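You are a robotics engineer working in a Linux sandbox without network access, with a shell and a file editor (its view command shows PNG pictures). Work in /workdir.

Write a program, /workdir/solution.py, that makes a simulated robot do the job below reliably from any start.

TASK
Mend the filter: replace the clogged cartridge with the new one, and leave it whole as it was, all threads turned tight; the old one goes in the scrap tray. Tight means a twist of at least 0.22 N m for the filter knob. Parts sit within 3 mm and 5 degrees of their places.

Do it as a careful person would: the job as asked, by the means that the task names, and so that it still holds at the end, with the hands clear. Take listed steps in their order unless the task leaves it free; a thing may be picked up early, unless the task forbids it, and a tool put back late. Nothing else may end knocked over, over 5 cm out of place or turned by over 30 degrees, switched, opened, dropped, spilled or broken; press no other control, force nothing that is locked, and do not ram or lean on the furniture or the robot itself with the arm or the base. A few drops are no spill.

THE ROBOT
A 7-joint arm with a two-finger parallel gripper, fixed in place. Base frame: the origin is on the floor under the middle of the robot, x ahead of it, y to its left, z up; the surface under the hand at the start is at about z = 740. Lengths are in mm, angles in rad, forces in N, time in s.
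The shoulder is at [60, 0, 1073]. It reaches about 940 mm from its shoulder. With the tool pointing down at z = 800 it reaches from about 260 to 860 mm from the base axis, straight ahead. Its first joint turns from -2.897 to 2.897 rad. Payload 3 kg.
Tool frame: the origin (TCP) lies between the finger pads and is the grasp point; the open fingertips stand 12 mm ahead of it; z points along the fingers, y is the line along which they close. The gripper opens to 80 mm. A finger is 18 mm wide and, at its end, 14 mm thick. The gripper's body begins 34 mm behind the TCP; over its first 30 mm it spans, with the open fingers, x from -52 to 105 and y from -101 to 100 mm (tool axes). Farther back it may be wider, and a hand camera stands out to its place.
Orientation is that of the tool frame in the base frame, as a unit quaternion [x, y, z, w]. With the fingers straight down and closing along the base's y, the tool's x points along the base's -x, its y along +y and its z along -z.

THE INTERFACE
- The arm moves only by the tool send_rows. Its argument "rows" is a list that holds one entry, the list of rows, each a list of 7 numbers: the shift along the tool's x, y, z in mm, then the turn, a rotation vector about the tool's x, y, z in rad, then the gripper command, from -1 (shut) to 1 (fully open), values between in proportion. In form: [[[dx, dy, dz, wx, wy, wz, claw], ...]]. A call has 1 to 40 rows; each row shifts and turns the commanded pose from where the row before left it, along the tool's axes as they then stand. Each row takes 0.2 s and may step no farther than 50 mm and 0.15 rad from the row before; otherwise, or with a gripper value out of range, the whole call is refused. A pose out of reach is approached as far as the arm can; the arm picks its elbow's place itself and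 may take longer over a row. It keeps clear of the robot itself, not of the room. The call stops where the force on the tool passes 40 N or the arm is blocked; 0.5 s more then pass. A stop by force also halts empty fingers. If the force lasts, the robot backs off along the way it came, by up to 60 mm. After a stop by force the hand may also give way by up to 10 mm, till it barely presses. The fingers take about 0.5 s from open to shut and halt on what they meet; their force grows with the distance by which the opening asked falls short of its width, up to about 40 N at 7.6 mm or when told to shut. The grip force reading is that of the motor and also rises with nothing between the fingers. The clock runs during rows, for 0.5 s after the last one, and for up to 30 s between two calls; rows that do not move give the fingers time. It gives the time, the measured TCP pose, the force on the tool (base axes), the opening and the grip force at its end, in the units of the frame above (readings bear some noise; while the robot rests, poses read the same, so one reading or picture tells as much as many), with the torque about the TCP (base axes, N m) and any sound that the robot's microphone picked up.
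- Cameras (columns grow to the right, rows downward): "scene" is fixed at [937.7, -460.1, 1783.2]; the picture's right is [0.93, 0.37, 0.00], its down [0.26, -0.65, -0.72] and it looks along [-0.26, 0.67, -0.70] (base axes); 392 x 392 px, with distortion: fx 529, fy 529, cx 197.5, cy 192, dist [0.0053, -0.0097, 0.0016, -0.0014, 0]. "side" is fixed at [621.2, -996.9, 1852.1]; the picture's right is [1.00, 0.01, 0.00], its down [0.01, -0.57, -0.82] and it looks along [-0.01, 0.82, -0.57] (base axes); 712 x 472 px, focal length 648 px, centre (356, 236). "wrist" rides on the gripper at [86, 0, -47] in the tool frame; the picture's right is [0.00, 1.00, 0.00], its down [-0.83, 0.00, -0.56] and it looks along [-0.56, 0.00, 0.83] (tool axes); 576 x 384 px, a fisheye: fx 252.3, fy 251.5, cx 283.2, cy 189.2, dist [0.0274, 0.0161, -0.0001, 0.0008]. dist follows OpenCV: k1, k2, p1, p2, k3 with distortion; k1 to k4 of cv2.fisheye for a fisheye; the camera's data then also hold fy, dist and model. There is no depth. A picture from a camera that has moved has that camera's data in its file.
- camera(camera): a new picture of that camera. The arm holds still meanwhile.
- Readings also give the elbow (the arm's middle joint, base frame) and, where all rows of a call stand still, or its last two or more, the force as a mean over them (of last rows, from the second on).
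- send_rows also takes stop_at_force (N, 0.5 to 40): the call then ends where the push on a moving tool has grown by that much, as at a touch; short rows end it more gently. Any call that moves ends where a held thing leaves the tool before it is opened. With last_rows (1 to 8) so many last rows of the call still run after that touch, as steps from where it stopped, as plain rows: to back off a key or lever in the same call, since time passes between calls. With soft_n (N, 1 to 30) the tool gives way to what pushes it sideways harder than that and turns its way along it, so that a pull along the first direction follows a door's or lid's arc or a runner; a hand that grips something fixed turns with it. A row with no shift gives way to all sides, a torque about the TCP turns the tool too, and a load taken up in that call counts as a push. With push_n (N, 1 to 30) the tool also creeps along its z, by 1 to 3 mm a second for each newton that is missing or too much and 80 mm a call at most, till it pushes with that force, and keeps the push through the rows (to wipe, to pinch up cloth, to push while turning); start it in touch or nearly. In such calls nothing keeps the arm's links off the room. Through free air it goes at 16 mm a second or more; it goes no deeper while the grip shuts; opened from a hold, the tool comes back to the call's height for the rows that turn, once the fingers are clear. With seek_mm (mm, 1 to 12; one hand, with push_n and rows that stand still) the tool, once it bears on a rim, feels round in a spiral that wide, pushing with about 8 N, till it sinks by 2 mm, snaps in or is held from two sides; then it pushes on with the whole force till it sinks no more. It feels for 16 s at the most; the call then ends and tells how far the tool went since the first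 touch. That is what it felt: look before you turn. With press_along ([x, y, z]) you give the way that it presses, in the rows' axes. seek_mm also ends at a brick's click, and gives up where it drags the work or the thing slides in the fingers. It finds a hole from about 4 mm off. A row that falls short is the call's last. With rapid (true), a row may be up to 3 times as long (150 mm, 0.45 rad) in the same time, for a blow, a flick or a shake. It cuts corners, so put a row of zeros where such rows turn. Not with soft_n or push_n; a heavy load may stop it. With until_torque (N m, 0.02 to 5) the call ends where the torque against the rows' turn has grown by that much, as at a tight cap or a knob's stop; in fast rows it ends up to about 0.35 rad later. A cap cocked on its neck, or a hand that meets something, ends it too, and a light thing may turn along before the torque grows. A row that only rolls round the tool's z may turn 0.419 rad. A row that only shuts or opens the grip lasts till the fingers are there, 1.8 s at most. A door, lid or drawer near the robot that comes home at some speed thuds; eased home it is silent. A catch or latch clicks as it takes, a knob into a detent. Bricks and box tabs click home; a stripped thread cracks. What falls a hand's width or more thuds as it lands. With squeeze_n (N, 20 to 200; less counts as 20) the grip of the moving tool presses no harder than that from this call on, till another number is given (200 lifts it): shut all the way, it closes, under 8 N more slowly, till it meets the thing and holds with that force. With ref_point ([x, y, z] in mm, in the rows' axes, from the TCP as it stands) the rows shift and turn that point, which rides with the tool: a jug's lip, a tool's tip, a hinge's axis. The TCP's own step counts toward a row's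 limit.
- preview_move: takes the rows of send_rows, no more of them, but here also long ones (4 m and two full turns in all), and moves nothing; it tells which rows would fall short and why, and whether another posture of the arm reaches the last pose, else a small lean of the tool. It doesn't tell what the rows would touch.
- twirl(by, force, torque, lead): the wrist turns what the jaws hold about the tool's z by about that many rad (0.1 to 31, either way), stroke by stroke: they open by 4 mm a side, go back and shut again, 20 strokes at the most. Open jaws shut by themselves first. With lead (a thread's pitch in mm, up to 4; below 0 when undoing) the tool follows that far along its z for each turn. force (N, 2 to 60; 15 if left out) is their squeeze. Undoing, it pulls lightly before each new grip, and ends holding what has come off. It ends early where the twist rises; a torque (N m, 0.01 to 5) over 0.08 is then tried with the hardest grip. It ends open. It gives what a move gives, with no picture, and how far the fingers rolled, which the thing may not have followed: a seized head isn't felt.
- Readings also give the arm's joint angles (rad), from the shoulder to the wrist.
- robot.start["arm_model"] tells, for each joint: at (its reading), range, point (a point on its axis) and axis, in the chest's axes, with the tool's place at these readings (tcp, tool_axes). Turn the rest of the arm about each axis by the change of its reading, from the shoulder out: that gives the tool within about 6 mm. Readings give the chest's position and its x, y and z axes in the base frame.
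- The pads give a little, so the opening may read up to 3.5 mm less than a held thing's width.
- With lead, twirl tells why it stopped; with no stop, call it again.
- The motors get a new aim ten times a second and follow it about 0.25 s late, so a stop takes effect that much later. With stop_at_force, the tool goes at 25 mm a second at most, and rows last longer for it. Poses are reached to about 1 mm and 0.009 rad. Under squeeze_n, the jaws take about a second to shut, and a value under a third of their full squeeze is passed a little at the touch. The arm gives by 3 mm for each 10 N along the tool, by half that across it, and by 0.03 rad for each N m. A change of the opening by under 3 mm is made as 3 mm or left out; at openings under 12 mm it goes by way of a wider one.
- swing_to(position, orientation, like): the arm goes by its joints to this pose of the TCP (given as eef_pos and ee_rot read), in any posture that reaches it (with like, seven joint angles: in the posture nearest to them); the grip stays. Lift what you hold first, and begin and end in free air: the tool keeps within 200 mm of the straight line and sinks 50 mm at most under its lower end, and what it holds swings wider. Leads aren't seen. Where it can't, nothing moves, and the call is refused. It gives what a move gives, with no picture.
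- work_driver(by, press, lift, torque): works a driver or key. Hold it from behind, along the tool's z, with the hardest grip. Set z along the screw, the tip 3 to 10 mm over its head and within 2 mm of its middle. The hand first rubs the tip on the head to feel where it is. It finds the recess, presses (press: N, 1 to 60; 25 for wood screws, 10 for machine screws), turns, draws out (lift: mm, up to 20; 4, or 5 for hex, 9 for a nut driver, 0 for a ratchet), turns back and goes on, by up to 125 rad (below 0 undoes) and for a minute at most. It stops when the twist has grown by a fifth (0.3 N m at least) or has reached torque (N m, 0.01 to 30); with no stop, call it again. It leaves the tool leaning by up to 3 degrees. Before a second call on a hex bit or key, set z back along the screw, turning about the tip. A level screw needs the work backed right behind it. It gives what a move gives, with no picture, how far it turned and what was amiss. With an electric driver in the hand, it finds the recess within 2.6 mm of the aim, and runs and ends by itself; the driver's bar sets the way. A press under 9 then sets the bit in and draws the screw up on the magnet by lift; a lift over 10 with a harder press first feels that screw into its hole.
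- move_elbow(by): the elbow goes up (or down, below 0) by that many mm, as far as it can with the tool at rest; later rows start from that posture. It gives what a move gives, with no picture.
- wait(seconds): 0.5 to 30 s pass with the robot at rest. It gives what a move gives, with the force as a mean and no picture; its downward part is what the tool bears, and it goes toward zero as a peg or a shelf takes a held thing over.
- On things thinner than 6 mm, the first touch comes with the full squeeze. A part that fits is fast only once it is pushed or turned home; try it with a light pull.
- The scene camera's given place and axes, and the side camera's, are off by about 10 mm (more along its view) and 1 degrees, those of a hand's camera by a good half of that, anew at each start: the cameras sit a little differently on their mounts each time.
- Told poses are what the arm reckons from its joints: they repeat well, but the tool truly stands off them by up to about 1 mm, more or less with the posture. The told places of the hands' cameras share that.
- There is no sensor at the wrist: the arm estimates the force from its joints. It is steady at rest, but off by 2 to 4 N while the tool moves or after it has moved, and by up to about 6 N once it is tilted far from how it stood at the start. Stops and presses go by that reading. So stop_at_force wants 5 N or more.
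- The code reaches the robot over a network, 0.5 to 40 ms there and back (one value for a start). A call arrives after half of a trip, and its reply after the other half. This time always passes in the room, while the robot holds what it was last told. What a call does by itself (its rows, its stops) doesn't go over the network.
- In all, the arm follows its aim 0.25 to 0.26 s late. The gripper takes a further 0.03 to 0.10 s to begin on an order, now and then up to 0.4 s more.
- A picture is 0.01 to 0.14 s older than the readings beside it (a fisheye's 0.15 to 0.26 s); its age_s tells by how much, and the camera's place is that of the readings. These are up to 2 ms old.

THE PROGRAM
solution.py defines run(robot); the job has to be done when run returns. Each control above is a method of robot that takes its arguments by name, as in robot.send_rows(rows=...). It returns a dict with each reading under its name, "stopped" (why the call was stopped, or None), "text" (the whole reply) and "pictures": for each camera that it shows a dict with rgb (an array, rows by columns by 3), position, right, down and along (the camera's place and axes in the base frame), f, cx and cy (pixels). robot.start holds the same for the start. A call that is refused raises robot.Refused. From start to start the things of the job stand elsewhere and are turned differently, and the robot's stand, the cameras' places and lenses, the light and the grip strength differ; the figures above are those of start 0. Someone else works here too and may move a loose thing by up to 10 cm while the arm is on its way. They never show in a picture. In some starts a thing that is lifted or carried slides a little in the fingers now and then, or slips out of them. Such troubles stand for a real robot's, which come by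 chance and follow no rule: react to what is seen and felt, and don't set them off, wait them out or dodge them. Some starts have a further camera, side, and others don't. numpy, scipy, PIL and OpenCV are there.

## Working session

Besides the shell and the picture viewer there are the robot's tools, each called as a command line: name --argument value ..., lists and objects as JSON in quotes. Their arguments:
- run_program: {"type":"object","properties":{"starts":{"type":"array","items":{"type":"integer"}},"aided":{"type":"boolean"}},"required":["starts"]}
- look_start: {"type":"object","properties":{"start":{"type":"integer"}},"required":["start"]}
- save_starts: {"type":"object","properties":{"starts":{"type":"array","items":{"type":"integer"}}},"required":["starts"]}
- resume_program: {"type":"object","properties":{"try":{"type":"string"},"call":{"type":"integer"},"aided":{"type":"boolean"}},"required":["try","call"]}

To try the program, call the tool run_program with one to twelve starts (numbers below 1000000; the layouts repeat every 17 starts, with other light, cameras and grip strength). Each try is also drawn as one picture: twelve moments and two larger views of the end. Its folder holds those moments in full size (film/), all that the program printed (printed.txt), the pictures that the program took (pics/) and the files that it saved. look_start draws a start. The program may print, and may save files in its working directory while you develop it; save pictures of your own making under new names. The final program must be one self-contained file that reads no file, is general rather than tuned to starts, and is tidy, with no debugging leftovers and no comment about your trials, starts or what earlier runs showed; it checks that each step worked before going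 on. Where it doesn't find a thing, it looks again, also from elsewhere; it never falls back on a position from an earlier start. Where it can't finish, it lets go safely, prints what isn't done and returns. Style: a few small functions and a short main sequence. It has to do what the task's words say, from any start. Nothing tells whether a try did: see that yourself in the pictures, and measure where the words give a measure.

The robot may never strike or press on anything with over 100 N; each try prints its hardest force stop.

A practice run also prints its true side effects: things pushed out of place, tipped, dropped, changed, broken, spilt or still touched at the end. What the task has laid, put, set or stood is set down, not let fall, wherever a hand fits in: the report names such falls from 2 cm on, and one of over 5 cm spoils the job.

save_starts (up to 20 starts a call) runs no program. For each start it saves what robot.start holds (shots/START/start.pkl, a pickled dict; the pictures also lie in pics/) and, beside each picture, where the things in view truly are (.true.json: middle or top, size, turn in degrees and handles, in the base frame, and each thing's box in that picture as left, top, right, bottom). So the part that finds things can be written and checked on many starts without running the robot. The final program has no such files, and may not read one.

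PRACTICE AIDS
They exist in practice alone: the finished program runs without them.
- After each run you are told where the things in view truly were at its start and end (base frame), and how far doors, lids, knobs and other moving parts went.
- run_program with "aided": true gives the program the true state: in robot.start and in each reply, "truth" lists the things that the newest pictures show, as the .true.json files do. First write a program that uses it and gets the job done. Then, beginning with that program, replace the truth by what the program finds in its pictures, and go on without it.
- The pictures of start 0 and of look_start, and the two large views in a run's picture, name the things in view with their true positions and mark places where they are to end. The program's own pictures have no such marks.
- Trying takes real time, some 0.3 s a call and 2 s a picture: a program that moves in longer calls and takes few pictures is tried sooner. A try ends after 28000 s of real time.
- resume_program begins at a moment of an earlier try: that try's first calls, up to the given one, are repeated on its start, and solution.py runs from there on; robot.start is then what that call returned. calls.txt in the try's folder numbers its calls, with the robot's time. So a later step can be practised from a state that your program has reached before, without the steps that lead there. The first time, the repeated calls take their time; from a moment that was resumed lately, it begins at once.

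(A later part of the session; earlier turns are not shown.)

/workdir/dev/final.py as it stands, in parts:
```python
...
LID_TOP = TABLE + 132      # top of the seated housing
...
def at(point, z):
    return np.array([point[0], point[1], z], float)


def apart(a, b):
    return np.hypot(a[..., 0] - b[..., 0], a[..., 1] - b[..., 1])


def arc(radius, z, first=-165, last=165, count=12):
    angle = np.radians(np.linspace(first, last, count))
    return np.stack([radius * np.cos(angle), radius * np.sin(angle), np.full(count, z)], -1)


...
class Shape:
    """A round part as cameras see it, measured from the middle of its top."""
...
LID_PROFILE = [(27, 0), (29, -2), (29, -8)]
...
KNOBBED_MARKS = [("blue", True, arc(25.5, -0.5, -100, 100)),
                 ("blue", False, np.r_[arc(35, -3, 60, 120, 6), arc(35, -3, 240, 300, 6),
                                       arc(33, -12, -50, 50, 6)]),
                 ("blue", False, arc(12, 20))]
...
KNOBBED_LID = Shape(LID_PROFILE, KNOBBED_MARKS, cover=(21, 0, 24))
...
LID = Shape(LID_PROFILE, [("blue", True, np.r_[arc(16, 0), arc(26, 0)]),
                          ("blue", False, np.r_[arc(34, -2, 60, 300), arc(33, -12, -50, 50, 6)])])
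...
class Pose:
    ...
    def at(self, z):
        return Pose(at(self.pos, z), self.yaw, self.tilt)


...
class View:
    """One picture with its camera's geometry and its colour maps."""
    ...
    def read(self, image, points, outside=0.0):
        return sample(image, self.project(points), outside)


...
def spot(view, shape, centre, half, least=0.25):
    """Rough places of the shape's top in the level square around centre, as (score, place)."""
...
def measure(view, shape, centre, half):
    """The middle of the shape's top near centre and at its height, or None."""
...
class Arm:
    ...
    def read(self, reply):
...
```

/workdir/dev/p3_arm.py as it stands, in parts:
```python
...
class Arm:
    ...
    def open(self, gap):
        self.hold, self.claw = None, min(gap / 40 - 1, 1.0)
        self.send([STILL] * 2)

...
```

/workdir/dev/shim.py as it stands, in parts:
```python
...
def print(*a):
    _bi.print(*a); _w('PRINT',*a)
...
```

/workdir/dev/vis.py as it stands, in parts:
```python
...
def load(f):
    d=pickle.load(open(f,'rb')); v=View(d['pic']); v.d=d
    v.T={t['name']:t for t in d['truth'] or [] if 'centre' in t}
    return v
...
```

```bash
cd /workdir/dev; python sum.py 013; ls /workdir/runs | tail -20
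```

```text
013_start1 real 856 s, cpu 6 twists [0.14, 0.35, 0.36, 0.24, 0.53]
   take_knob:0.0,-6.1/-0.1 take_hous:0.4,-8.7/0.1 scrap_old:1.5,-6.5/0.8 fit_new_c:0.8,-7.7/0.6 put_housi:0.7,-9.1/0.0 put_knob_:0.5,-7.2/-0.1
013_start2 real 794 s, cpu 6 twists [0.41, 0.09, 0.21, 0.39, 0.42]
   take_knob:0.0,-6.1/-0.2 take_hous:0.5,-8.4/1.0 scrap_old:0.7,-8.2/0.5 fit_new_c:3.0,-7.1/-13.5 put_housi:-0.2,-9.4/0.5 put_knob_:-0.0,-5.5/-0.3
013_start5 real 828 s, cpu 6 twists [0.16, 0.22, 0.33, 0.59]
   take_knob:0.1,-6.1/-0.2 take_hous:0.8,-8.4/0.4 scrap_old:0.4,-7.7/0.1 fit_new_c:0.2,-6.1/0.9 put_housi:0.3,-8.6/-0.4 put_knob_:0.2,-6.5/0.0
013_start6 real 322 s, cpu 4 twists []
   
   #41 send 11r [   0.9    0.1 -107.8] c-1.00  t243.4 [773.0, 228.7, 981.8] F [-0.1, 0.3, -0.7] Tz -0.07 gap 10.7 STOP stopped in row 7: the held thing left the tool
  PRINT take knob off: the knob slipped out of the fingers
  PRINT take housing off: there is no room for the hand with the housing
  PRINT take housing off: there is no room for the hand with the housing
  PRINT take housing off: there is no room for the hand with the housing
  PRINT take housing off: there is no room for the hand with the housing
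  PRINT take housing off: there is no room for the hand with the housing
  PRINT take housing off: there is no room for the hand with the housing
  PRINT Not done: take housing off, scrap old cartridge, fit new cartridge, put housing on, put knob on, screw knob down, tighten knob
013_start7 real 813 s, cpu 6 twists [0.28, 0.35, 0.41, 0.39]
   take_knob:-0.0,-6.2/0.2 take_hous:-0.3,-8.5/-0.7 scrap_old:0.0,-6.2/0.0 fit_new_c:-0.3,-6.3/0.7 put_housi:0.1,-8.7/-0.3 put_knob_:0.4,-5.5/-0.0
013_start10 real 833 s, cpu 6 twists [0.27, 0.04, 0.28, 0.58]
   take_knob:0.0,-6.1/-0.2 take_hous:-0.1,-8.9/0.1 scrap_old:0.2,-6.4/0.7 fit_new_c:-1.4,-7.0/10.8 put_housi:-0.5,-7.9/-0.1 put_knob_:0.3,-5.5/0.0
013_start11 real 846 s, cpu 6 twists [0.16, 0.24, 0.33, 0.4, 0.53]
   take_knob:0.0,-6.0/-0.0 take_hous:0.1,-8.0/0.1 scrap_old:0.7,-6.6/0.8 fit_new_c:-0.2,-6.7/0.4 put_housi:0.7,-8.2/0.6 put_knob_:0.8,-6.9/-0.1 put_knob_:0.8,-6.9/-0.1
   seek put_knob_on STOP stopped in row 4: it sank and bears again, or is held from two sides the tool went since the first touch: [-1.2, -1.2, -7.1]
013_start12 real 751 s, cpu 6 twists [0.09, 0.08, 0.25, 0.12, 0.7]
   take_knob:0.0,-6.0/-0.1 take_hous:0.0,-8.6/0.1 scrap_old:0.0,-6.2/1.0 fit_new_c:0.3,-6.8/0.4 put_housi:-0.1,-8.3/-0.2 put_knob_:0.3,-7.0/-0.4
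013_start14 real 870 s, cpu 6 twists [0.18, 0.46, 0.63]
   take_knob:-0.0,-6.1/0.1 take_hous:-0.2,-8.6/0.4 scrap_old:1.0,-6.2/0.6 fit_new_c:3.7,-6.0/-29.9 put_housi:0.4,-8.9/0.5 put_knob_:0.5,-6.4/0.1 put_knob_:0.5,-6.4/0.1
   seek put_knob_on   #153 send 4r [0. 0. 0.] c-1.00 {'push_n': 8, 'seek_mm': 5, 'press_along': [-0.0010276290259216428, 0.001715380747550135, 0.9999980007217398]} t509.8 [385.0, 608.3, 894.1] F [1.9, 10.3, 6.5] Tz -0.16 gap 35.8  the tool went since the first touch: [-1.1, -2.5, 0.8]
013_start15 real 794 s, cpu 6 twists [0.18, 0.2, 0.43, 0.55]
   take_knob:-0.0,-6.1/0.0 take_hous:-0.8,-9.8/0.4 scrap_old:1.1,-6.8/0.2 fit_new_c:-1.4,-7.3/15.7 put_housi:0.4,-8.4/0.5 put_knob_:-0.1,-5.4/-0.3
013_start16 real 840 s, cpu 6 twists [0.3, 0.37, 0.33, 0.35, 0.54]
   take_knob:-0.0,-6.2/0.1 take_hous:0.4,-8.9/0.5 scrap_old:0.1,-6.7/0.2 fit_new_c:0.1,-7.4/0.7 put_housi:0.7,-9.1/0.3 put_knob_:0.1,-6.5/0.1 put_knob_:0.1,-6.5/0.1
   seek put_knob_on   #149 send 4r [0. 0. 0.] c-1.00 {'push_n': 8, 'seek_mm': 5, 'press_along': [0.004300172846166912, -0.001220913387085494, 0.9999900088920862]} t481.4 [739.4, 261.2, 893.2] F [0.7, -4.8, 10.4] Tz 0.01 gap 35.6  the tool went since the first touch: [0.3, -5.5, -0.3]
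013_start17 real 810 s, cpu 6 twists [-0.05, 0.35, 0.41, 0.42]
   take_knob:0.1,-6.0/-0.6 take_hous:-0.8,-8.1/-0.0 scrap_old:-0.0,-6.8/0.4 fit_new_c:-0.5,-6.4/5.5 put_housi:-0.6,-8.4/-0.1 put_knob_:0.5,-5.8/0.1
012_start1
012_start13
012_start14
012_start2
012_start3
012_start4
012_start8
012_start9
013_start1
013_start10
013_start11
013_start12
013_start14
013_start15
013_start16
013_start17
013_start2
013_start5
013_start6
013_start7
```

```bash
cd /workdir/runs; sed -n '/>> put_knob_on/,/>> tighten/p' 013_start16/log.txt | cut -c1-260; echo ======; sed -n '/>> put_knob_on/,/>> screw/p' 013_start14/log.txt | cut -c1-260 | tail -32
```

```text
>> put_knob_on .
  #130 send 2r [0. 0. 0.] c0.48  t430.6 [737.7, 266.8, 937.5] F [-1.6, 0.0, 1.4] Tz -0.07 gap 59.0  
  #131 send 6r [ -0.1  -0.1 -70.5] c0.48  t432.3 [738.2, 266.6, 1007.6] F [-0.1, -0.5, 2.4] Tz -0.23 gap 59.0  
  #132 send 10r [ 149.1 -121.3   -0.4] c0.48  t434.9 [630.3, 106.8, 1007.7] F [0.3, 0.0, 1.8] Tz -0.11 gap 59.0  
  #133 camera wrist
     TRUE N[739.0, 266.0, 813.0] y32.0 t0 H[740.0, 265.0, 818.0] y-44.0 t0 K[630.0, 106.0, 751.0] y119.0 t0 O[499.0, 428.0, 793.0] y-22.0 t0 T[496.0, 425.0, 752.0] y-19.0 t0
   = measure . KNOB [630.34 107.12 762.  ] 200 -> [628.02 107.45 762.  ] 
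   = plan . knob [628.02 107.45 756.  ] [0. 0. 0.] [..] -> Pose([628.  107.4 756. ] yaw-az 0 tilt 0) 
  #134 send 40r [  2.2   0.3 195.7] c0.48 {'stop_at_force': 7} t443.6 [626.7, 106.2, 811.9] F [0.4, 0.3, 2.7] Tz -0.01 gap 59.0  
  #135 send 4r [-1.5  1.  -0.1] c0.48  t445.0 [627.4, 107.4, 811.9] F [-0.4, -0.7, 0.9] Tz 0.03 gap 59.0  
  #136 camera wrist
     TRUE N[739.0, 266.0, 813.0] y32.0 t0 H[740.0, 265.0, 818.0] y-44.0 t0 K[630.0, 106.0, 751.0] y119.0 t0 O[499.0, 428.0, 793.0] y-22.0 t0 T[496.0, 425.0, 752.0] y-19.0 t0
   = measure . KNOB [628.02 107.45 762.  ] 200 -> [629.9  108.08 762.  ] 
  #137 send 4r [-2.6  0.2 21.9] c0.48  t446.5 [630.0, 107.9, 790.5] F [-1.0, -0.5, 1.6] Tz 0.02 gap 59.0  
  #138 send 12r [ 0.1  0.3 34.5] c0.48 {'stop_at_force': 7} t449.4 [630.2, 107.8, 755.4] F [-0.3, -0.4, 1.9] Tz 0.19 gap 59.0  
>> grasp . knob
  #139 send 2r [0. 0. 0.] c-1.00 {'squeeze_n': 35} t450.6 [630.1, 107.8, 755.5] F [-0.3, -0.4, 2.0] Tz 0.2 gap 35.6  
  #140 send 20r [  -0.5    0.2 -252.5] c-1.00  t455.1 [630.2, 108.6, 1009.0] F [0.1, -0.1, 0.6] Tz -0.17 gap 35.6  
>> put_on_rod .
   = plan . knob [739.06 266.76 900.  ] [ 0.13  0.   -6.5 ] . -> Pose([739.2 266.8 893.5] yaw-az 0 tilt 0) 
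  #141 send 10r [-146.8  123.5    0.9] c-1.00  t457.7 [739.2, 266.8, 1007.6] F [-0.5, 0.2, 1.1] Tz -0.04 gap 35.6  
  #142 camera wrist
     TRUE N[739.0, 266.0, 813.0] y32.0 t0 H[740.0, 265.0, 818.0] y-44.0 t0 K[739.0, 265.0, 1003.0] y130.0 t1 O[499.0, 428.0, 793.0] y-22.0 t0 T[496.0, 425.0, 752.0] y-19.0 t0
   = check_hold . . -> None offset [ 0.13  0.   -6.5 ] tilt 0.1
  #143 send 6r [ 0.3  0.3 70.6] c-1.00  t459.5 [739.1, 266.5, 937.1] F [-0.9, 0.0, 0.5] Tz 0.05 gap 35.6  
  #144 camera wrist
     TRUE N[739.0, 266.0, 813.0] y32.0 t0 H[740.0, 265.0, 818.0] y-44.0 t0 K[739.0, 265.0, 933.0] y130.0 t0 O[499.0, 428.0, 793.0] y-22.0 t0 T[496.0, 425.0, 752.0] y-19.0 t0
   = measure . LID [739.06 266.76 872.  ] 130 -> [739.1  266.82 872.  ] 
  #145 send 5r [-0.2  0.3 25.6] c-1.00  t461.1 [739.6, 266.6, 911.4] F [0.1, -0.2, 1.5] Tz 0.02 gap 35.6  
  #146 send 8r [ 0.3  0.4 23.9] c-1.00 {'stop_at_force': 7} t462.8 [739.7, 266.8, 900.0] F [0.4, -0.3, 2.3] Tz 0.09 gap 35.6 STOP stopped in row 6: touch 
  #147 send 5r [ 0.5  0.2 12.5] c-1.00 {'stop_at_force': 7} t464.0 [739.6, 266.8, 899.6] F [-0.8, -1.5, 2.5] Tz 0.07 gap 35.6 STOP stopped in row 3: touch 
  #148 camera wrist
     TRUE N[739.0, 266.0, 813.0] y32.0 t0 H[740.0, 265.0, 818.0] y-44.0 t0 K[739.0, 265.0, 895.0] y130.0 t0 O[499.0, 428.0, 793.0] y-22.0 t0 T[496.0, 425.0, 752.0] y-19.0 t0
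   = check_hold . . -> None offset [ 0.13  0.   -6.5 ] tilt 0.1
  #149 send 4r [0. 0. 0.] c-1.00 {'push_n': 8, 'seek_mm': 5, 'press_along': [0.004300172846166912, -0.001220913387085494, 0.9999900088920862]} t481.4 [739.4, 261.2, 893.2] F [0.7, -4.8, 10.4] Tz 0.01 gap 35.6  the tool went since the first touch: [0.3, -5.5, -
  #150 send 2r [0.  0.  5.7] c-1.00 {'stop_at_force': 7} t482.6 [739.4, 261.2, 893.3] F [-0.8, 0.5, 1.5] Tz 0.1 gap 35.6 STOP stopped in row 2: touch 
  #151 send 2r [0. 0. 0.] c0.48  t483.7 [739.4, 261.2, 893.2] F [-0.2, 0.6, 1.1] Tz 0.13 gap 58.7  
  #152 send 6r [ -0.3   0.  -45. ] c0.48  t485.5 [739.7, 261.4, 938.0] F [0.3, 0.3, 2.5] Tz 0.06 gap 58.7  
>> screw_knob_down .
  #153 send 2r [0. 0. 0.] c0.48  t486.4 [739.6, 261.3, 937.9] F [0.4, 0.4, 2.6] Tz 0.05 gap 58.7  
  #154 send 6r [ -1.9   5.4 -70.1] c0.48  t488.2 [739.2, 266.8, 1008.5] F [-0.2, -0.6, 0.7] Tz -0.13 gap 58.7  
  #155 camera wrist
     TRUE N[739.0, 260.0, 813.0] y38.0 t0 H[740.0, 260.0, 818.0] y-39.0 t0 K[739.0, 260.0, 889.0] y130.0 t0 O[499.0, 428.0, 793.0] y-22.0 t0 T[496.0, 425.0, 752.0] y-19.0 t0
   = measure . KNOBBED_LID [739.1  266.82 872.  ] 130 -> [739.48 261.26 872.  ] 
   = plan . knob [739.48 261.26 894.  ] [0. 0. 0.] . -> Pose([739.5 261.3 894. ] yaw-az 0 tilt 0) 
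  #156 send 12r [ 1.7 -5.3 58.5] c0.48 {'stop_at_force': 7} t491.3 [740.0, 262.1, 949.2] F [0.4, -1.2, 2.5] Tz 0.02 gap 58.7  
  #157 send 4r [ 0.8 -0.6 -0.8] c0.48  t492.6 [739.3, 260.9, 950.3] F [0.4, 1.0, 1.0] Tz -0.15 gap 58.7  
  #158 camera wrist
     TRUE N[739.0, 260.0, 813.0] y38.0 t0 H[740.0, 260.0, 818.0] y-39.0 t0 K[739.0, 260.0, 889.0] y130.0 t0 O[499.0, 428.0, 793.0] y-22.0 t0 T[496.0, 425.0, 752.0] y-19.0 t0
   = measure . KNOBBED_LID [739.48 261.26 872.  ] 130 -> [739.32 261.16 872.  ] 
  #159 send 4r [-0.2  0.2 22.3] c0.48  t494.1 [739.5, 261.0, 927.6] F [-0.8, 0.0, 1.3] Tz -0.1 gap 58.7  
  #160 send 12r [ 0.2  0.2 33.6] c0.48 {'stop_at_force': 7} t497.0 [739.2, 261.8, 893.9] F [-0.2, 0.9, 1.7] Tz 0.03 gap 58.7  
  #161 twir {'force': 30, 'by': 14, 'lead': 1.0, 'torque': 0.15} t549.7 [738.5, 260.8, 890.0] F [-0.5, -0.3, 1.5] Tz -0.07 gap 54.7  fingers rolled: 13.998 | strokes: 6
  #162 twir {'force': 30, 'by': 14, 'lead': 1.0, 'torque': 0.15} t613.6 [738.2, 260.7, 885.9] F [0.7, -0.1, 1.0] Tz -0.05 gap 55.1  fingers rolled: 13.998 | strokes: 6
  #163 twir {'force': 30, 'by': 14, 'lead': 1.0, 'torque': 0.15} t666.3 [740.0, 260.1, 884.1] F [-1.4, -0.8, 0.9] Tz -0.05 gap 55.4 STOP the twist at the wrist rose to the torque asked for fingers rolled: 9.111 | strokes: 7
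>> tighten_knob .
======
  #137 send 40r [  0.8   0.2 195.5] c0.48 {'stop_at_force': 7} t470.2 [450.6, 435.1, 811.5] F [-1.1, 0.2, 0.1] Tz -0.22 gap 58.5  
  #138 send 4r [ 1.6  0.7 -0.5] c0.48  t471.5 [449.3, 434.8, 811.6] F [-0.9, 0.3, 0.4] Tz -0.18 gap 58.5  
  #139 camera wrist
     TRUE N[386.0, 610.0, 813.0] y-44.0 t0 H[386.0, 610.0, 818.0] y0.0 t0 K[450.0, 435.0, 751.0] y156.0 t0 O[101.0, 565.0, 793.0] y24.0 t0 T[99.0, 563.0, 752.0] y-23.0 t0
   = measure . KNOB [449.02 434.36 762.  ] 200 -> [450.78 434.94 762.  ] 
  #140 send 4r [-1.1 -1.  21.6] c0.48  t472.9 [450.5, 434.3, 790.3] F [0.7, 0.4, -0.1] Tz 0.04 gap 58.5  
  #141 send 12r [-0.6  0.2 34.3] c0.48 {'stop_at_force': 7} t475.8 [451.3, 435.1, 755.5] F [-1.3, 0.4, 1.2] Tz -0.28 gap 58.5  
>> grasp . knob
  #142 send 2r [0. 0. 0.] c-1.00 {'squeeze_n': 35} t477.5 [451.3, 435.2, 755.6] F [-0.5, 0.2, 0.6] Tz -0.22 gap 35.8  
  #143 send 20r [  -0.5   -0.1 -252.4] c-1.00  t482.0 [450.6, 435.3, 1006.9] F [-0.7, -0.1, 0.4] Tz -0.03 gap 35.8  
>> put_on_rod .
   = plan . knob [386.58 610.16 900.  ] [ 0.53  0.   -6.4 ] . -> Pose([386.8 610.6 893.6] yaw-az 0 tilt 0) 
  #144 send 10r [-104.4  154.1   -1. ] c-1.00  t484.5 [386.6, 610.5, 1007.9] F [-1.7, 0.2, 0.0] Tz -0.06 gap 35.8  
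  #145 camera wrist
     TRUE N[386.0, 610.0, 813.0] y-44.0 t0 H[386.0, 610.0, 818.0] y0.0 t0 K[385.0, 609.0, 1003.0] y170.0 t0 O[101.0, 565.0, 793.0] y24.0 t0 T[99.0, 563.0, 752.0] y-23.0 t0
   = check_hold . . -> None offset [ 0.53  0.   -6.4 ] tilt 0.1
  #146 send 6r [ 0.3 -0.1 70.9] c-1.00  t486.3 [386.7, 609.4, 937.5] F [-1.8, 0.7, 0.4] Tz -0.23 gap 35.8  
  #147 camera wrist
     TRUE N[386.0, 610.0, 813.0] y-44.0 t0 H[386.0, 610.0, 818.0] y0.0 t0 K[386.0, 609.0, 933.0] y170.0 t0 O[101.0, 565.0, 793.0] y24.0 t0 T[99.0, 563.0, 752.0] y-23.0 t0
   = measure . LID [386.58 610.16 872.  ] 130 -> [386.63 610.49 872.  ] 
  #148 send 5r [-1.4  0.5 25.9] c-1.00  t487.9 [386.8, 611.6, 911.0] F [-1.3, -0.6, -1.8] Tz -0.07 gap 35.8  
  #149 send 4r [ 0.5 -0.4 -0.6] c-1.00  t489.2 [386.9, 611.2, 911.8] F [-1.8, 0.6, -1.9] Tz -0.03 gap 35.8  
  #150 send 9r [ 0.2 -0.1 24.2] c-1.00 {'stop_at_force': 7} t491.1 [386.8, 611.3, 900.1] F [-1.6, -0.9, -0.2] Tz -0.05 gap 35.8 STOP stopped in row 7: touch 
  #151 send 5r [ 0.3 -0.2 12.5] c-1.00 {'stop_at_force': 7} t492.3 [386.7, 611.2, 899.9] F [-1.9, -0.8, -0.5] Tz -0.14 gap 35.8 STOP stopped in row 3: touch 
  #152 camera wrist
     TRUE N[386.0, 610.0, 813.0] y-44.0 t0 H[386.0, 610.0, 818.0] y0.0 t0 K[386.0, 610.0, 895.0] y170.0 t0 O[101.0, 565.0, 793.0] y24.0 t0 T[99.0, 563.0, 752.0] y-23.0 t0
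   = check_hold . . -> None offset [ 0.53  0.   -6.4 ] tilt 0.1
  #153 send 4r [0. 0. 0.] c-1.00 {'push_n': 8, 'seek_mm': 5, 'press_along': [-0.0010276290259216428, 0.001715380747550135, 0.9999980007217398]} t509.8 [385.0, 608.3, 894.1] F [1.9, 10.3, 6.5] Tz -0.16 gap 35.8  the tool went since the first touch: [-1.1, -2.5,
  #154 send 3r [ 0.1 -0.   6.5] c-1.00 {'stop_at_force': 7} t511.0 [385.5, 610.3, 893.7] F [-0.1, 4.3, -0.3] Tz -0.28 gap 35.8 STOP stopped in row 3: touch 
  #155 send 2r [0. 0. 0.] c0.48  t512.6 [385.2, 609.9, 893.5] F [-1.4, 0.3, -0.1] Tz -0.27 gap 58.8  
  #156 send 6r [ -0.2  -0.1 -45. ] c0.48  t514.3 [384.8, 609.0, 938.8] F [-2.3, 1.0, -0.6] Tz -0.21 gap 58.8  
>> screw_knob_down .
```

```bash
cd /workdir/runs; for d in 012* 013*; do echo $d $(grep twir $d/log.txt | sed -E 's/.*by.: (-?[0-9]+).*fingers rolled: (\S+).*/\2/' | tr '\n' ' '); done; grep -h -B3 -A12 "left the tool" 011*/log.txt 012*/log.txt | cut -c1-230 | grep -E "left the tool|TRUE|grasp|send 2r"; grep -rn "rolled" /workdir/dev/*.py | head
```

```text
012_start1 -16.406 -12.566 -9.425
012_start13 -16.232 -15.708 -6.283 13.998 13.998 9.32
012_start14 -16.406 -12.566 -9.425
012_start2 -16.232 -12.566 -9.425
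012_start3 -16.232 -15.708 -6.283 13.998 13.998 9.058
012_start4 -16.232 -12.566 -9.425 13.998 13.998 9.058
012_start8 -16.057 -12.566 -9.425 13.998 13.998 9.599
012_start9 -16.406 -15.708 -6.283 13.998 13.998 9.233
013_start1 -16.406 -12.566 -9.425 13.998 13.998 9.669
013_start10 -16.249 -12.566 -9.425 13.998 13.998 9.233
013_start11 -16.406 -12.566 -9.425 13.998 13.998 9.233
013_start12 -16.406 -15.708 -6.283 13.998 13.998 9.407
013_start14 -13.282 -12.566 -12.566 13.998 13.998 9.233
013_start15 -16.057 -15.882 -6.283 13.998 13.998 9.338
013_start16 -16.232 -15.708 -6.283 13.998 13.998 9.111
013_start17 -16.249 -15.708 -6.283 13.998 13.998 9.058
013_start2 -16.232 -12.566 -9.425 13.998 13.998 9.774
013_start5 -16.232 -12.566 -9.425 13.998 13.998 9.058
013_start6 -16.057 -12.741 -9.425
013_start7 -16.232 -15.708 -6.283 13.998 13.998 9.058
>> grasp . housing
  #60 send 2r [0. 0. 0.] c-1.00 {'squeeze_n': 35} t269.0 [702.9, 297.6, 865.7] F [0.5, 2.4, -1.7] Tz 0.12 gap 56.3  mean force: [0.77, 1.41, -1.62]
  #61 send 11r [   0.3    0.  -142.3] c-1.00  t270.7 [703.6, 296.8, 963.6] F [0.7, 0.7, -1.2] Tz 0.01 gap 33.2 STOP stopped in row 7: the held thing left the tool; the commanded pose is now the measured one 
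  #62 send 2r [0. 0. 0.] c0.50  t271.8 [703.6, 296.7, 963.9] F [0.1, -0.6, -0.6] Tz 0.04 gap 60.3  mean force: [0.19, -0.37, -0.77]
  #64 send 2r [0. 0. 0.] c1.00  t274.1 [703.4, 296.6, 1007.3] F [-0.2, 1.2, -3.4] Tz -0.13 gap 80.1  mean force: [-0.31, 1.1, -3.45]
  #65 send 2r [-0.4  0.1 -0.7] c1.00  t275.0 [704.4, 297.0, 1008.4] F [-1.4, -0.1, -2.1] Tz -0.1 gap 80.1  
     TRUE N[816.0, 221.0, 789.0] y-83.0 t0 H[703.0, 300.0, 818.0] y-47.0 t0 K[700.0, 110.0, 751.0] y118.0 t0 O[703.0, 299.0, 813.0] y-46.0 t0 T[509.0, 391.0, 752.0] y-55.0 t0
>> grasp . new cartridge
  #112 send 2r [0. 0. 0.] c-1.00 {'squeeze_n': 35} t343.7 [815.5, 219.8, 835.5] F [1.8, -1.9, 0.4] Tz 0.2 gap 42.2  mean force: [1.69, -1.91, 0.39]
  #113 send 13r [ -14.7   -0.  -171.9] c-1.00  t345.5 [815.3, 219.4, 904.7] F [-1.5, -0.2, -0.5] Tz 0.28 gap 4.4 STOP stopped in row 5: the held thing left the tool; the commanded pose is now the measured one 
  #114 send 2r [0. 0. 0.] c0.50  t347.0 [815.4, 219.2, 904.7] F [-1.8, 1.0, 0.3] Tz 0.24 gap 59.8  mean force: [-1.71, 0.94, 0.26]
  #116 send 2r [0. 0. 0.] c0.65  t349.6 [815.2, 219.1, 1007.8] F [-1.1, 0.0, 0.3] Tz -0.05 gap 65.8  mean force: [-1.12, -0.04, 0.15]
  #118 send 2r [ 0.2 -0.3 -0.1] c0.65  t352.9 [804.7, 215.6, 1008.3] F [-0.7, 1.6, -0.2] Tz 0.12 gap 65.8  
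     TRUE N[816.0, 221.0, 789.0] y-79.0 t0 H[569.0, 166.0, 794.0] y-56.0 t0 K[700.0, 110.0, 751.0] y118.0 t0 O[511.0, 392.0, 793.0] y-31.0 t0 T[509.0, 391.0, 752.0] y-55.0 t0
>> grasp . new cartridge
  #87 send 2r [0. 0. 0.] c-1.00 {'squeeze_n': 35} t327.9 [916.0, 77.9, 832.0] F [-3.1, 0.1, 0.1] Tz 0.03 gap 41.8  
  #88 send 15r [ -74.9   -0.  -159.3] c-1.00  t329.4 [916.0, 78.2, 902.2] F [-2.0, -0.6, -1.9] Tz 0.07 gap 26.2 STOP stopped in row 5: the held thing left the tool 
  #89 send 2r [0. 0. 0.] c0.50  t330.5 [916.0, 78.2, 902.3] F [-2.3, -0.3, -1.6] Tz 0.03 gap 60.0  
  #91 send 2r [0. 0. 0.] c0.65  t333.4 [916.1, 77.8, 1008.3] F [-0.8, -0.4, -3.0] Tz 0.03 gap 66.0  
     TRUE N[916.0, 77.0, 789.0] y-119.0 t0 H[638.0, 106.0, 794.0] y-45.0 t0 K[747.0, 17.0, 751.0] y109.0 t0 O[656.0, 320.0, 793.0] y-32.0 t0 T[653.0, 317.0, 752.0] y-34.0 t0
```

```bash
cd /workdir/runs; ls 011_start0 | grep -v -E "^c[0-9]|^state"; ls 012_start8 | grep -v -E "^c[0-9]|^state"; cat 011_start0/printed.txt; tail -5 011_start0/calls.txt; python - <<'E'
import pickle
d=pickle.load(open('/workdir/shots/0/start.pkl','rb')); print(d.keys())
E
```

```text
calls.txt
film
film.png
log.txt
pics
printed.txt
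solution.py
calls.txt
film
film.png
log.txt
pics
printed.txt
solution.py
take housing off: the housing slipped out of the fingers
fit new cartridge: the new cartridge slipped out of the fingers
The filter has its new cartridge and is closed tight; the old one is in the tray.
230 687.8 s send_rows
231 688.8 s send_rows
232 690.3 s send_rows
233 691.8 s send_rows
234 692.7 s send_rows
dict_keys(['stopped', 'text', 't', 'eef_pos', 'ee_rot', 'wrist_force', 'wrist_torque', 'finger_gap', 'finger_force', 'joint angles', 'elbow', 'chest position', 'chest axes', 'pictures', 'arm_model'])
```

```bash
cd /workdir/dev; cat t0.py; cat > t6.py <<'E'
import glob,pickle,sys,numpy as np
from multiprocessing import Pool
exec(open('/workdir/dev/final.py').read())
K2=Shape(LID_PROFILE,KNOBBED_MARKS+[("dark",True,arc(12,17))],cover=(21,0,24))
def one(f):
    d=pickle.load(open(f,'rb'))
    if not d['truth'] or d['pic'].get('model')!='fisheye' or not d['mount'].any(): return
    T={t['name']:np.array(t['centre']) for t in d['truth'] if 'centre' in t}
    H=T.get('clear filter housing'); K=T.get('filter knob')
    if H is None or abs(H[2]-818)>2: return
    on=K is not None and apart(K,H)<5 and K[2]<892
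    v=View(d['pic'],d['mount']); c=at(H,LID_TOP)
    r=[]
    for s in (KNOBBED_LID,K2,LID):
        g=spot(v,s,c,12,least=0.01); m=measure(v,s,c,12); r.append((round(g[0][0],2) if g else 0, m is not None))
    return f[14:],on,int(apart(v.pos,H)),int(v.pos[2]),d['gap'],r
fs=sorted(glob.glob('/workdir/runs/01[23]*/c*.pkl'))
with Pool(8) as p: R=[r for r in p.map(one,fs) if r]
for on in (True,False):
    X=[r for r in R if r[1]==on]; print(on,len(X))
    for k,n in enumerate(('KL','K2','LID')):
        s=np.array([r[5][k][0] for r in X]); m=np.array([r[5][k][1] for r in X]); print('  ',n,np.percentile(s,[0,5,25,50,75,95,100]),m.mean().round(2))
for r in R:
    if r[1]!=r[5][1][1] or (not r[1] and r[5][0][1]): print(r)
E
python t6.py | cut -c1-150 | head -50
```

```text
import pickle,glob,json,time,sys
exec(open('/workdir/dev/final.py').read())
sys.path.insert(0,'/workdir/dev'); from mont import tile
np.set_printoptions(precision=1,suppress=True,linewidth=200)
def ld(f):
    d=pickle.load(open(f if f.startswith('/') else '/workdir/runs/'+f,'rb')); v=View(d['pic'],d.get('mount',np.zeros(6)) if d['pic'].get('model')=='fisheye' else np.zeros(6)); v.d=d
    v.T={t['name']:np.array(t['centre']) for t in d['truth'] or [] if 'centre' in t}; v.TT={t['name']:t for t in d['truth'] or [] if 'centre' in t}; return v
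def save(ims,cols=3,sc=1): cv2.imwrite('/workdir/dev/v.png',tile(ims,cols,int(576*sc),int(384*sc)))
def bgr(v): return np.ascontiguousarray(v.d['pic']['rgb'][:,:,::-1])
def grey(m): return np.repeat((m*255).astype(np.uint8)[...,None],3,2)
True 130
   KL [0.9  0.94 1.   1.   1.   1.   1.  ] 1.0
   K2 [0.89 0.93 0.96 0.99 1.   1.   1.  ] 1.0
   LID [0.52   0.55   0.59   0.62   0.6375 0.68   0.71  ] 0.95
False 153
   KL [0.    0.    0.37  0.58  0.72  0.898 1.   ] 0.62
   K2 [0.    0.    0.03  0.08  0.21  0.534 1.   ] 0.05
   LID [0.   0.   0.93 0.98 1.   1.   1.  ] 0.84
('012_start1/c050.pkl', np.False_, 82, 970, 79.7, [(np.float64(0.72), True), (np.float64(0.41), False), (np.float64(0.97), True)])
('012_start13/c049.pkl', np.False_, 83, 969, 79.6, [(np.float64(0.67), True), (np.float64(0.1), False), (np.float64(1.0), True)])
('012_start13/c117.pkl', np.False_, 84, 984, 80.0, [(np.float64(0.58), True), (np.float64(0.07), False), (np.float64(1.0), True)])
('012_start13/c121.pkl', np.False_, 268, 1055, 58.9, [(np.float64(0.74), True), (np.float64(0.25), False), (np.float64(0.9), True)])
('012_start13/c124.pkl', np.False_, 198, 997, 58.9, [(np.float64(0.96), True), (np.float64(0.08), False), (np.float64(0.99), True)])
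('012_start13/c128.pkl', np.False_, 192, 996, 58.9, [(np.float64(0.98), True), (np.float64(0.08), False), (np.float64(0.98), True)])
('012_start13/c132.pkl', np.False_, 181, 997, 58.9, [(np.float64(0.91), True), (np.float64(0.07), False), (np.float64(0.99), True)])
('012_start13/c140.pkl', np.False_, 177, 1055, 59.8, [(np.float64(0.65), True), (np.float64(0.02), False), (np.float64(1.0), True)])
('012_start13/c142.pkl', np.False_, 347, 1094, 59.8, [(np.float64(0.94), True), (np.float64(0.03), False), (np.float64(0.97), True)])
('012_start13/c160.pkl', np.False_, 83, 984, 35.7, [(np.float64(0.58), True), (np.float64(0.08), False), (np.float64(1.0), True)])
('012_start14/c040.pkl', np.False_, 209, 1056, 35.8, [(np.float64(0.71), True), (np.float64(0.08), False), (np.float64(0.98), True)])
('012_start14/c050.pkl', np.False_, 78, 970, 79.8, [(np.float64(0.65), True), (np.float64(0.08), False), (np.float64(0.99), True)])
('012_start2/c039.pkl', np.False_, 203, 1067, 37.4, [(np.float64(0.69), True), (np.float64(0.04), False), (np.float64(0.99), True)])
('012_start2/c049.pkl', np.False_, 96, 981, 79.9, [(np.float64(0.68), True), (np.float64(0.04), False), (np.float64(0.98), True)])
('012_start2/c117.pkl', np.False_, 96, 996, 79.6, [(np.float64(0.57), True), (np.float64(0.04), False), (np.float64(0.98), True)])
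('012_start2/c121.pkl', np.False_, 202, 1066, 58.7, [(np.float64(0.68), True), (np.float64(0.04), False), (np.float64(0.98), True)])
('012_start2/c125.pkl', np.False_, 203, 1066, 58.7, [(np.float64(0.7), True), (np.float64(0.05), False), (np.float64(0.98), True)])
('012_start3/c039.pkl', np.False_, 234, 1054, 36.8, [(np.float64(0.72), True), (np.float64(0.19), False), (np.float64(0.96), True)])
('012_start3/c049.pkl', np.False_, 90, 969, 79.8, [(np.float64(0.72), True), (np.float64(0.05), False), (np.float64(0.99), True)])
('012_start3/c119.pkl', np.False_, 91, 983, 79.6, [(np.float64(0.61), True), (np.float64(0.04), False), (np.float64(1.0), True)])
('012_start3/c123.pkl', np.False_, 234, 1054, 59.6, [(np.float64(0.7), True), (np.float64(0.19), False), (np.float64(0.93), True)])
('012_start3/c133.pkl', np.False_, 90, 983, 36.8, [(np.float64(0.62), True), (np.float64(0.04), False), (np.float64(1.0), True)])
('012_start4/c040.pkl', np.False_, 240, 1047, 35.8, [(np.float64(0.82), True), (np.float64(0.13), False), (np.float64(0.97), True)])
('012_start4/c050.pkl', np.False_, 84, 961, 79.7, [(np.float64(0.71), True), (np.float64(0.11), False), (np.float64(0.98), True)])
('012_start4/c123.pkl', np.False_, 85, 976, 79.9, [(np.float64(0.64), True), (np.float64(0.11), False), (np.float64(0.97), True)])
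('012_start4/c127.pkl', np.False_, 241, 1047, 59.0, [(np.float64(0.78), True), (np.float64(0.14), False), (np.float64(0.96), True)])
('012_start4/c137.pkl', np.False_, 85, 976, 35.6, [(np.float64(0.66), True), (np.float64(0.11), False), (np.float64(0.97), True)])
('012_start8/c040.pkl', np.False_, 231, 1054, 35.6, [(np.float64(0.74), True), (np.float64(0.21), False), (np.float64(0.98), True)])
('012_start8/c050.pkl', np.False_, 83, 967, 79.6, [(np.float64(0.7), True), (np.float64(0.06), False), (np.float64(1.0), True)])
('012_start8/c132.pkl', np.False_, 82, 983, 80.0, [(np.float64(0.57), True), (np.float64(0.06), False), (np.float64(1.0), True)])
('012_start8/c136.pkl', np.False_, 231, 1054, 59.2, [(np.float64(0.74), True), (np.float64(0.2), False), (np.float64(0.98), True)])
('012_start8/c146.pkl', np.False_, 81, 983, 35.8, [(np.float64(0.57), True), (np.float64(0.08), False), (np.float64(1.0), True)])
('012_start9/c040.pkl', np.False_, 240, 1058, 35.8, [(np.float64(0.77), True), (np.float64(0.36), False), (np.float64(0.96), True)])
('012_start9/c051.pkl', np.False_, 76, 972, 79.7, [(np.float64(0.6), True), (np.float64(0.29), False), (np.float64(0.97), True)])
('012_start9/c132.pkl', np.False_, 77, 985, 80.0, [(np.float64(0.58), True), (np.float64(0.28), False), (np.float64(0.97), True)])
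('012_start9/c136.pkl', np.False_, 239, 1059, 59.0, [(np.float64(0.77), True), (np.float64(0.31), False), (np.float64(0.94), True)])
('012_start9/c147.pkl', np.False_, 77, 987, 35.8, [(np.float64(0.58), True), (np.float64(0.31), False), (np.float64(0.99), True)])
('013_start1/c043.pkl', np.False_, 263, 1054, 35.8, [(np.float64(0.75), True), (np.float64(0.59), True), (np.float64(0.44), False)])
('013_start1/c058.pkl', np.False_, 81, 969, 79.8, [(np.float64(0.7), True), (np.float64(0.4), False), (np.float64(0.96), True)])
('013_start1/c144.pkl', np.False_, 82, 985, 80.0, [(np.float64(0.59), True), (np.float64(0.24), False), (np.float64(0.96), True)])
('013_start1/c148.pkl', np.False_, 262, 1056, 59.0, [(np.float64(0.88), True), (np.float64(0.57), True), (np.float64(0.74), True)])
('013_start1/c159.pkl', np.False_, 81, 985, 35.6, [(np.float64(0.6), True), (np.float64(0.23), False), (np.float64(0.96), True)])
```

```bash
cd /workdir/dev; sed -i 's/^K2=.*/K2=Shape(LID_PROFILE,KNOBBED_MARKS[:2]+[("blue",False,arc(12,0,80,280))],cover=(21,0,24))/; s/^    if r\[1\]!=r.*/    if r[1]!=r[5][1][1]: print(r)/' t6.py; python t6.py | cut -c1-150 | head -20
```

```text
True 130
   KL [0.9  0.94 1.   1.   1.   1.   1.  ] 1.0
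   K2 [0.82 0.89 1.   1.   1.   1.   1.  ] 1.0
   LID [0.52   0.55   0.59   0.62   0.6375 0.68   0.71  ] 0.95
False 153
   KL [0.    0.    0.37  0.58  0.72  0.898 1.   ] 0.62
   K2 [0.    0.    0.18  0.2   0.23  0.528 0.75 ] 0.04
   LID [0.   0.   0.93 0.98 1.   1.   1.  ] 0.84
('013_start1/c043.pkl', np.False_, 263, 1054, 35.8, [(np.float64(0.75), True), (np.float64(0.75), True), (np.float64(0.44), False)])
('013_start11/c047.pkl', np.False_, 275, 1052, 36.2, [(np.float64(0.77), True), (np.float64(0.75), True), (np.float64(0.54), False)])
('013_start11/c137.pkl', np.False_, 274, 1053, 59.0, [(np.float64(0.89), True), (np.float64(0.58), True), (np.float64(0.7), True)])
('013_start12/c135.pkl', np.False_, 264, 1058, 58.7, [(np.float64(1.0), True), (np.float64(0.73), True), (np.float64(0.76), True)])
('013_start14/c152.pkl', np.False_, 78, 947, 35.8, [(np.float64(1.0), True), (np.float64(0.56), True), (np.float64(0.77), True)])
('013_start16/c148.pkl', np.False_, 77, 947, 35.6, [(np.float64(1.0), True), (np.float64(0.65), True), (np.float64(0.78), True)])
```

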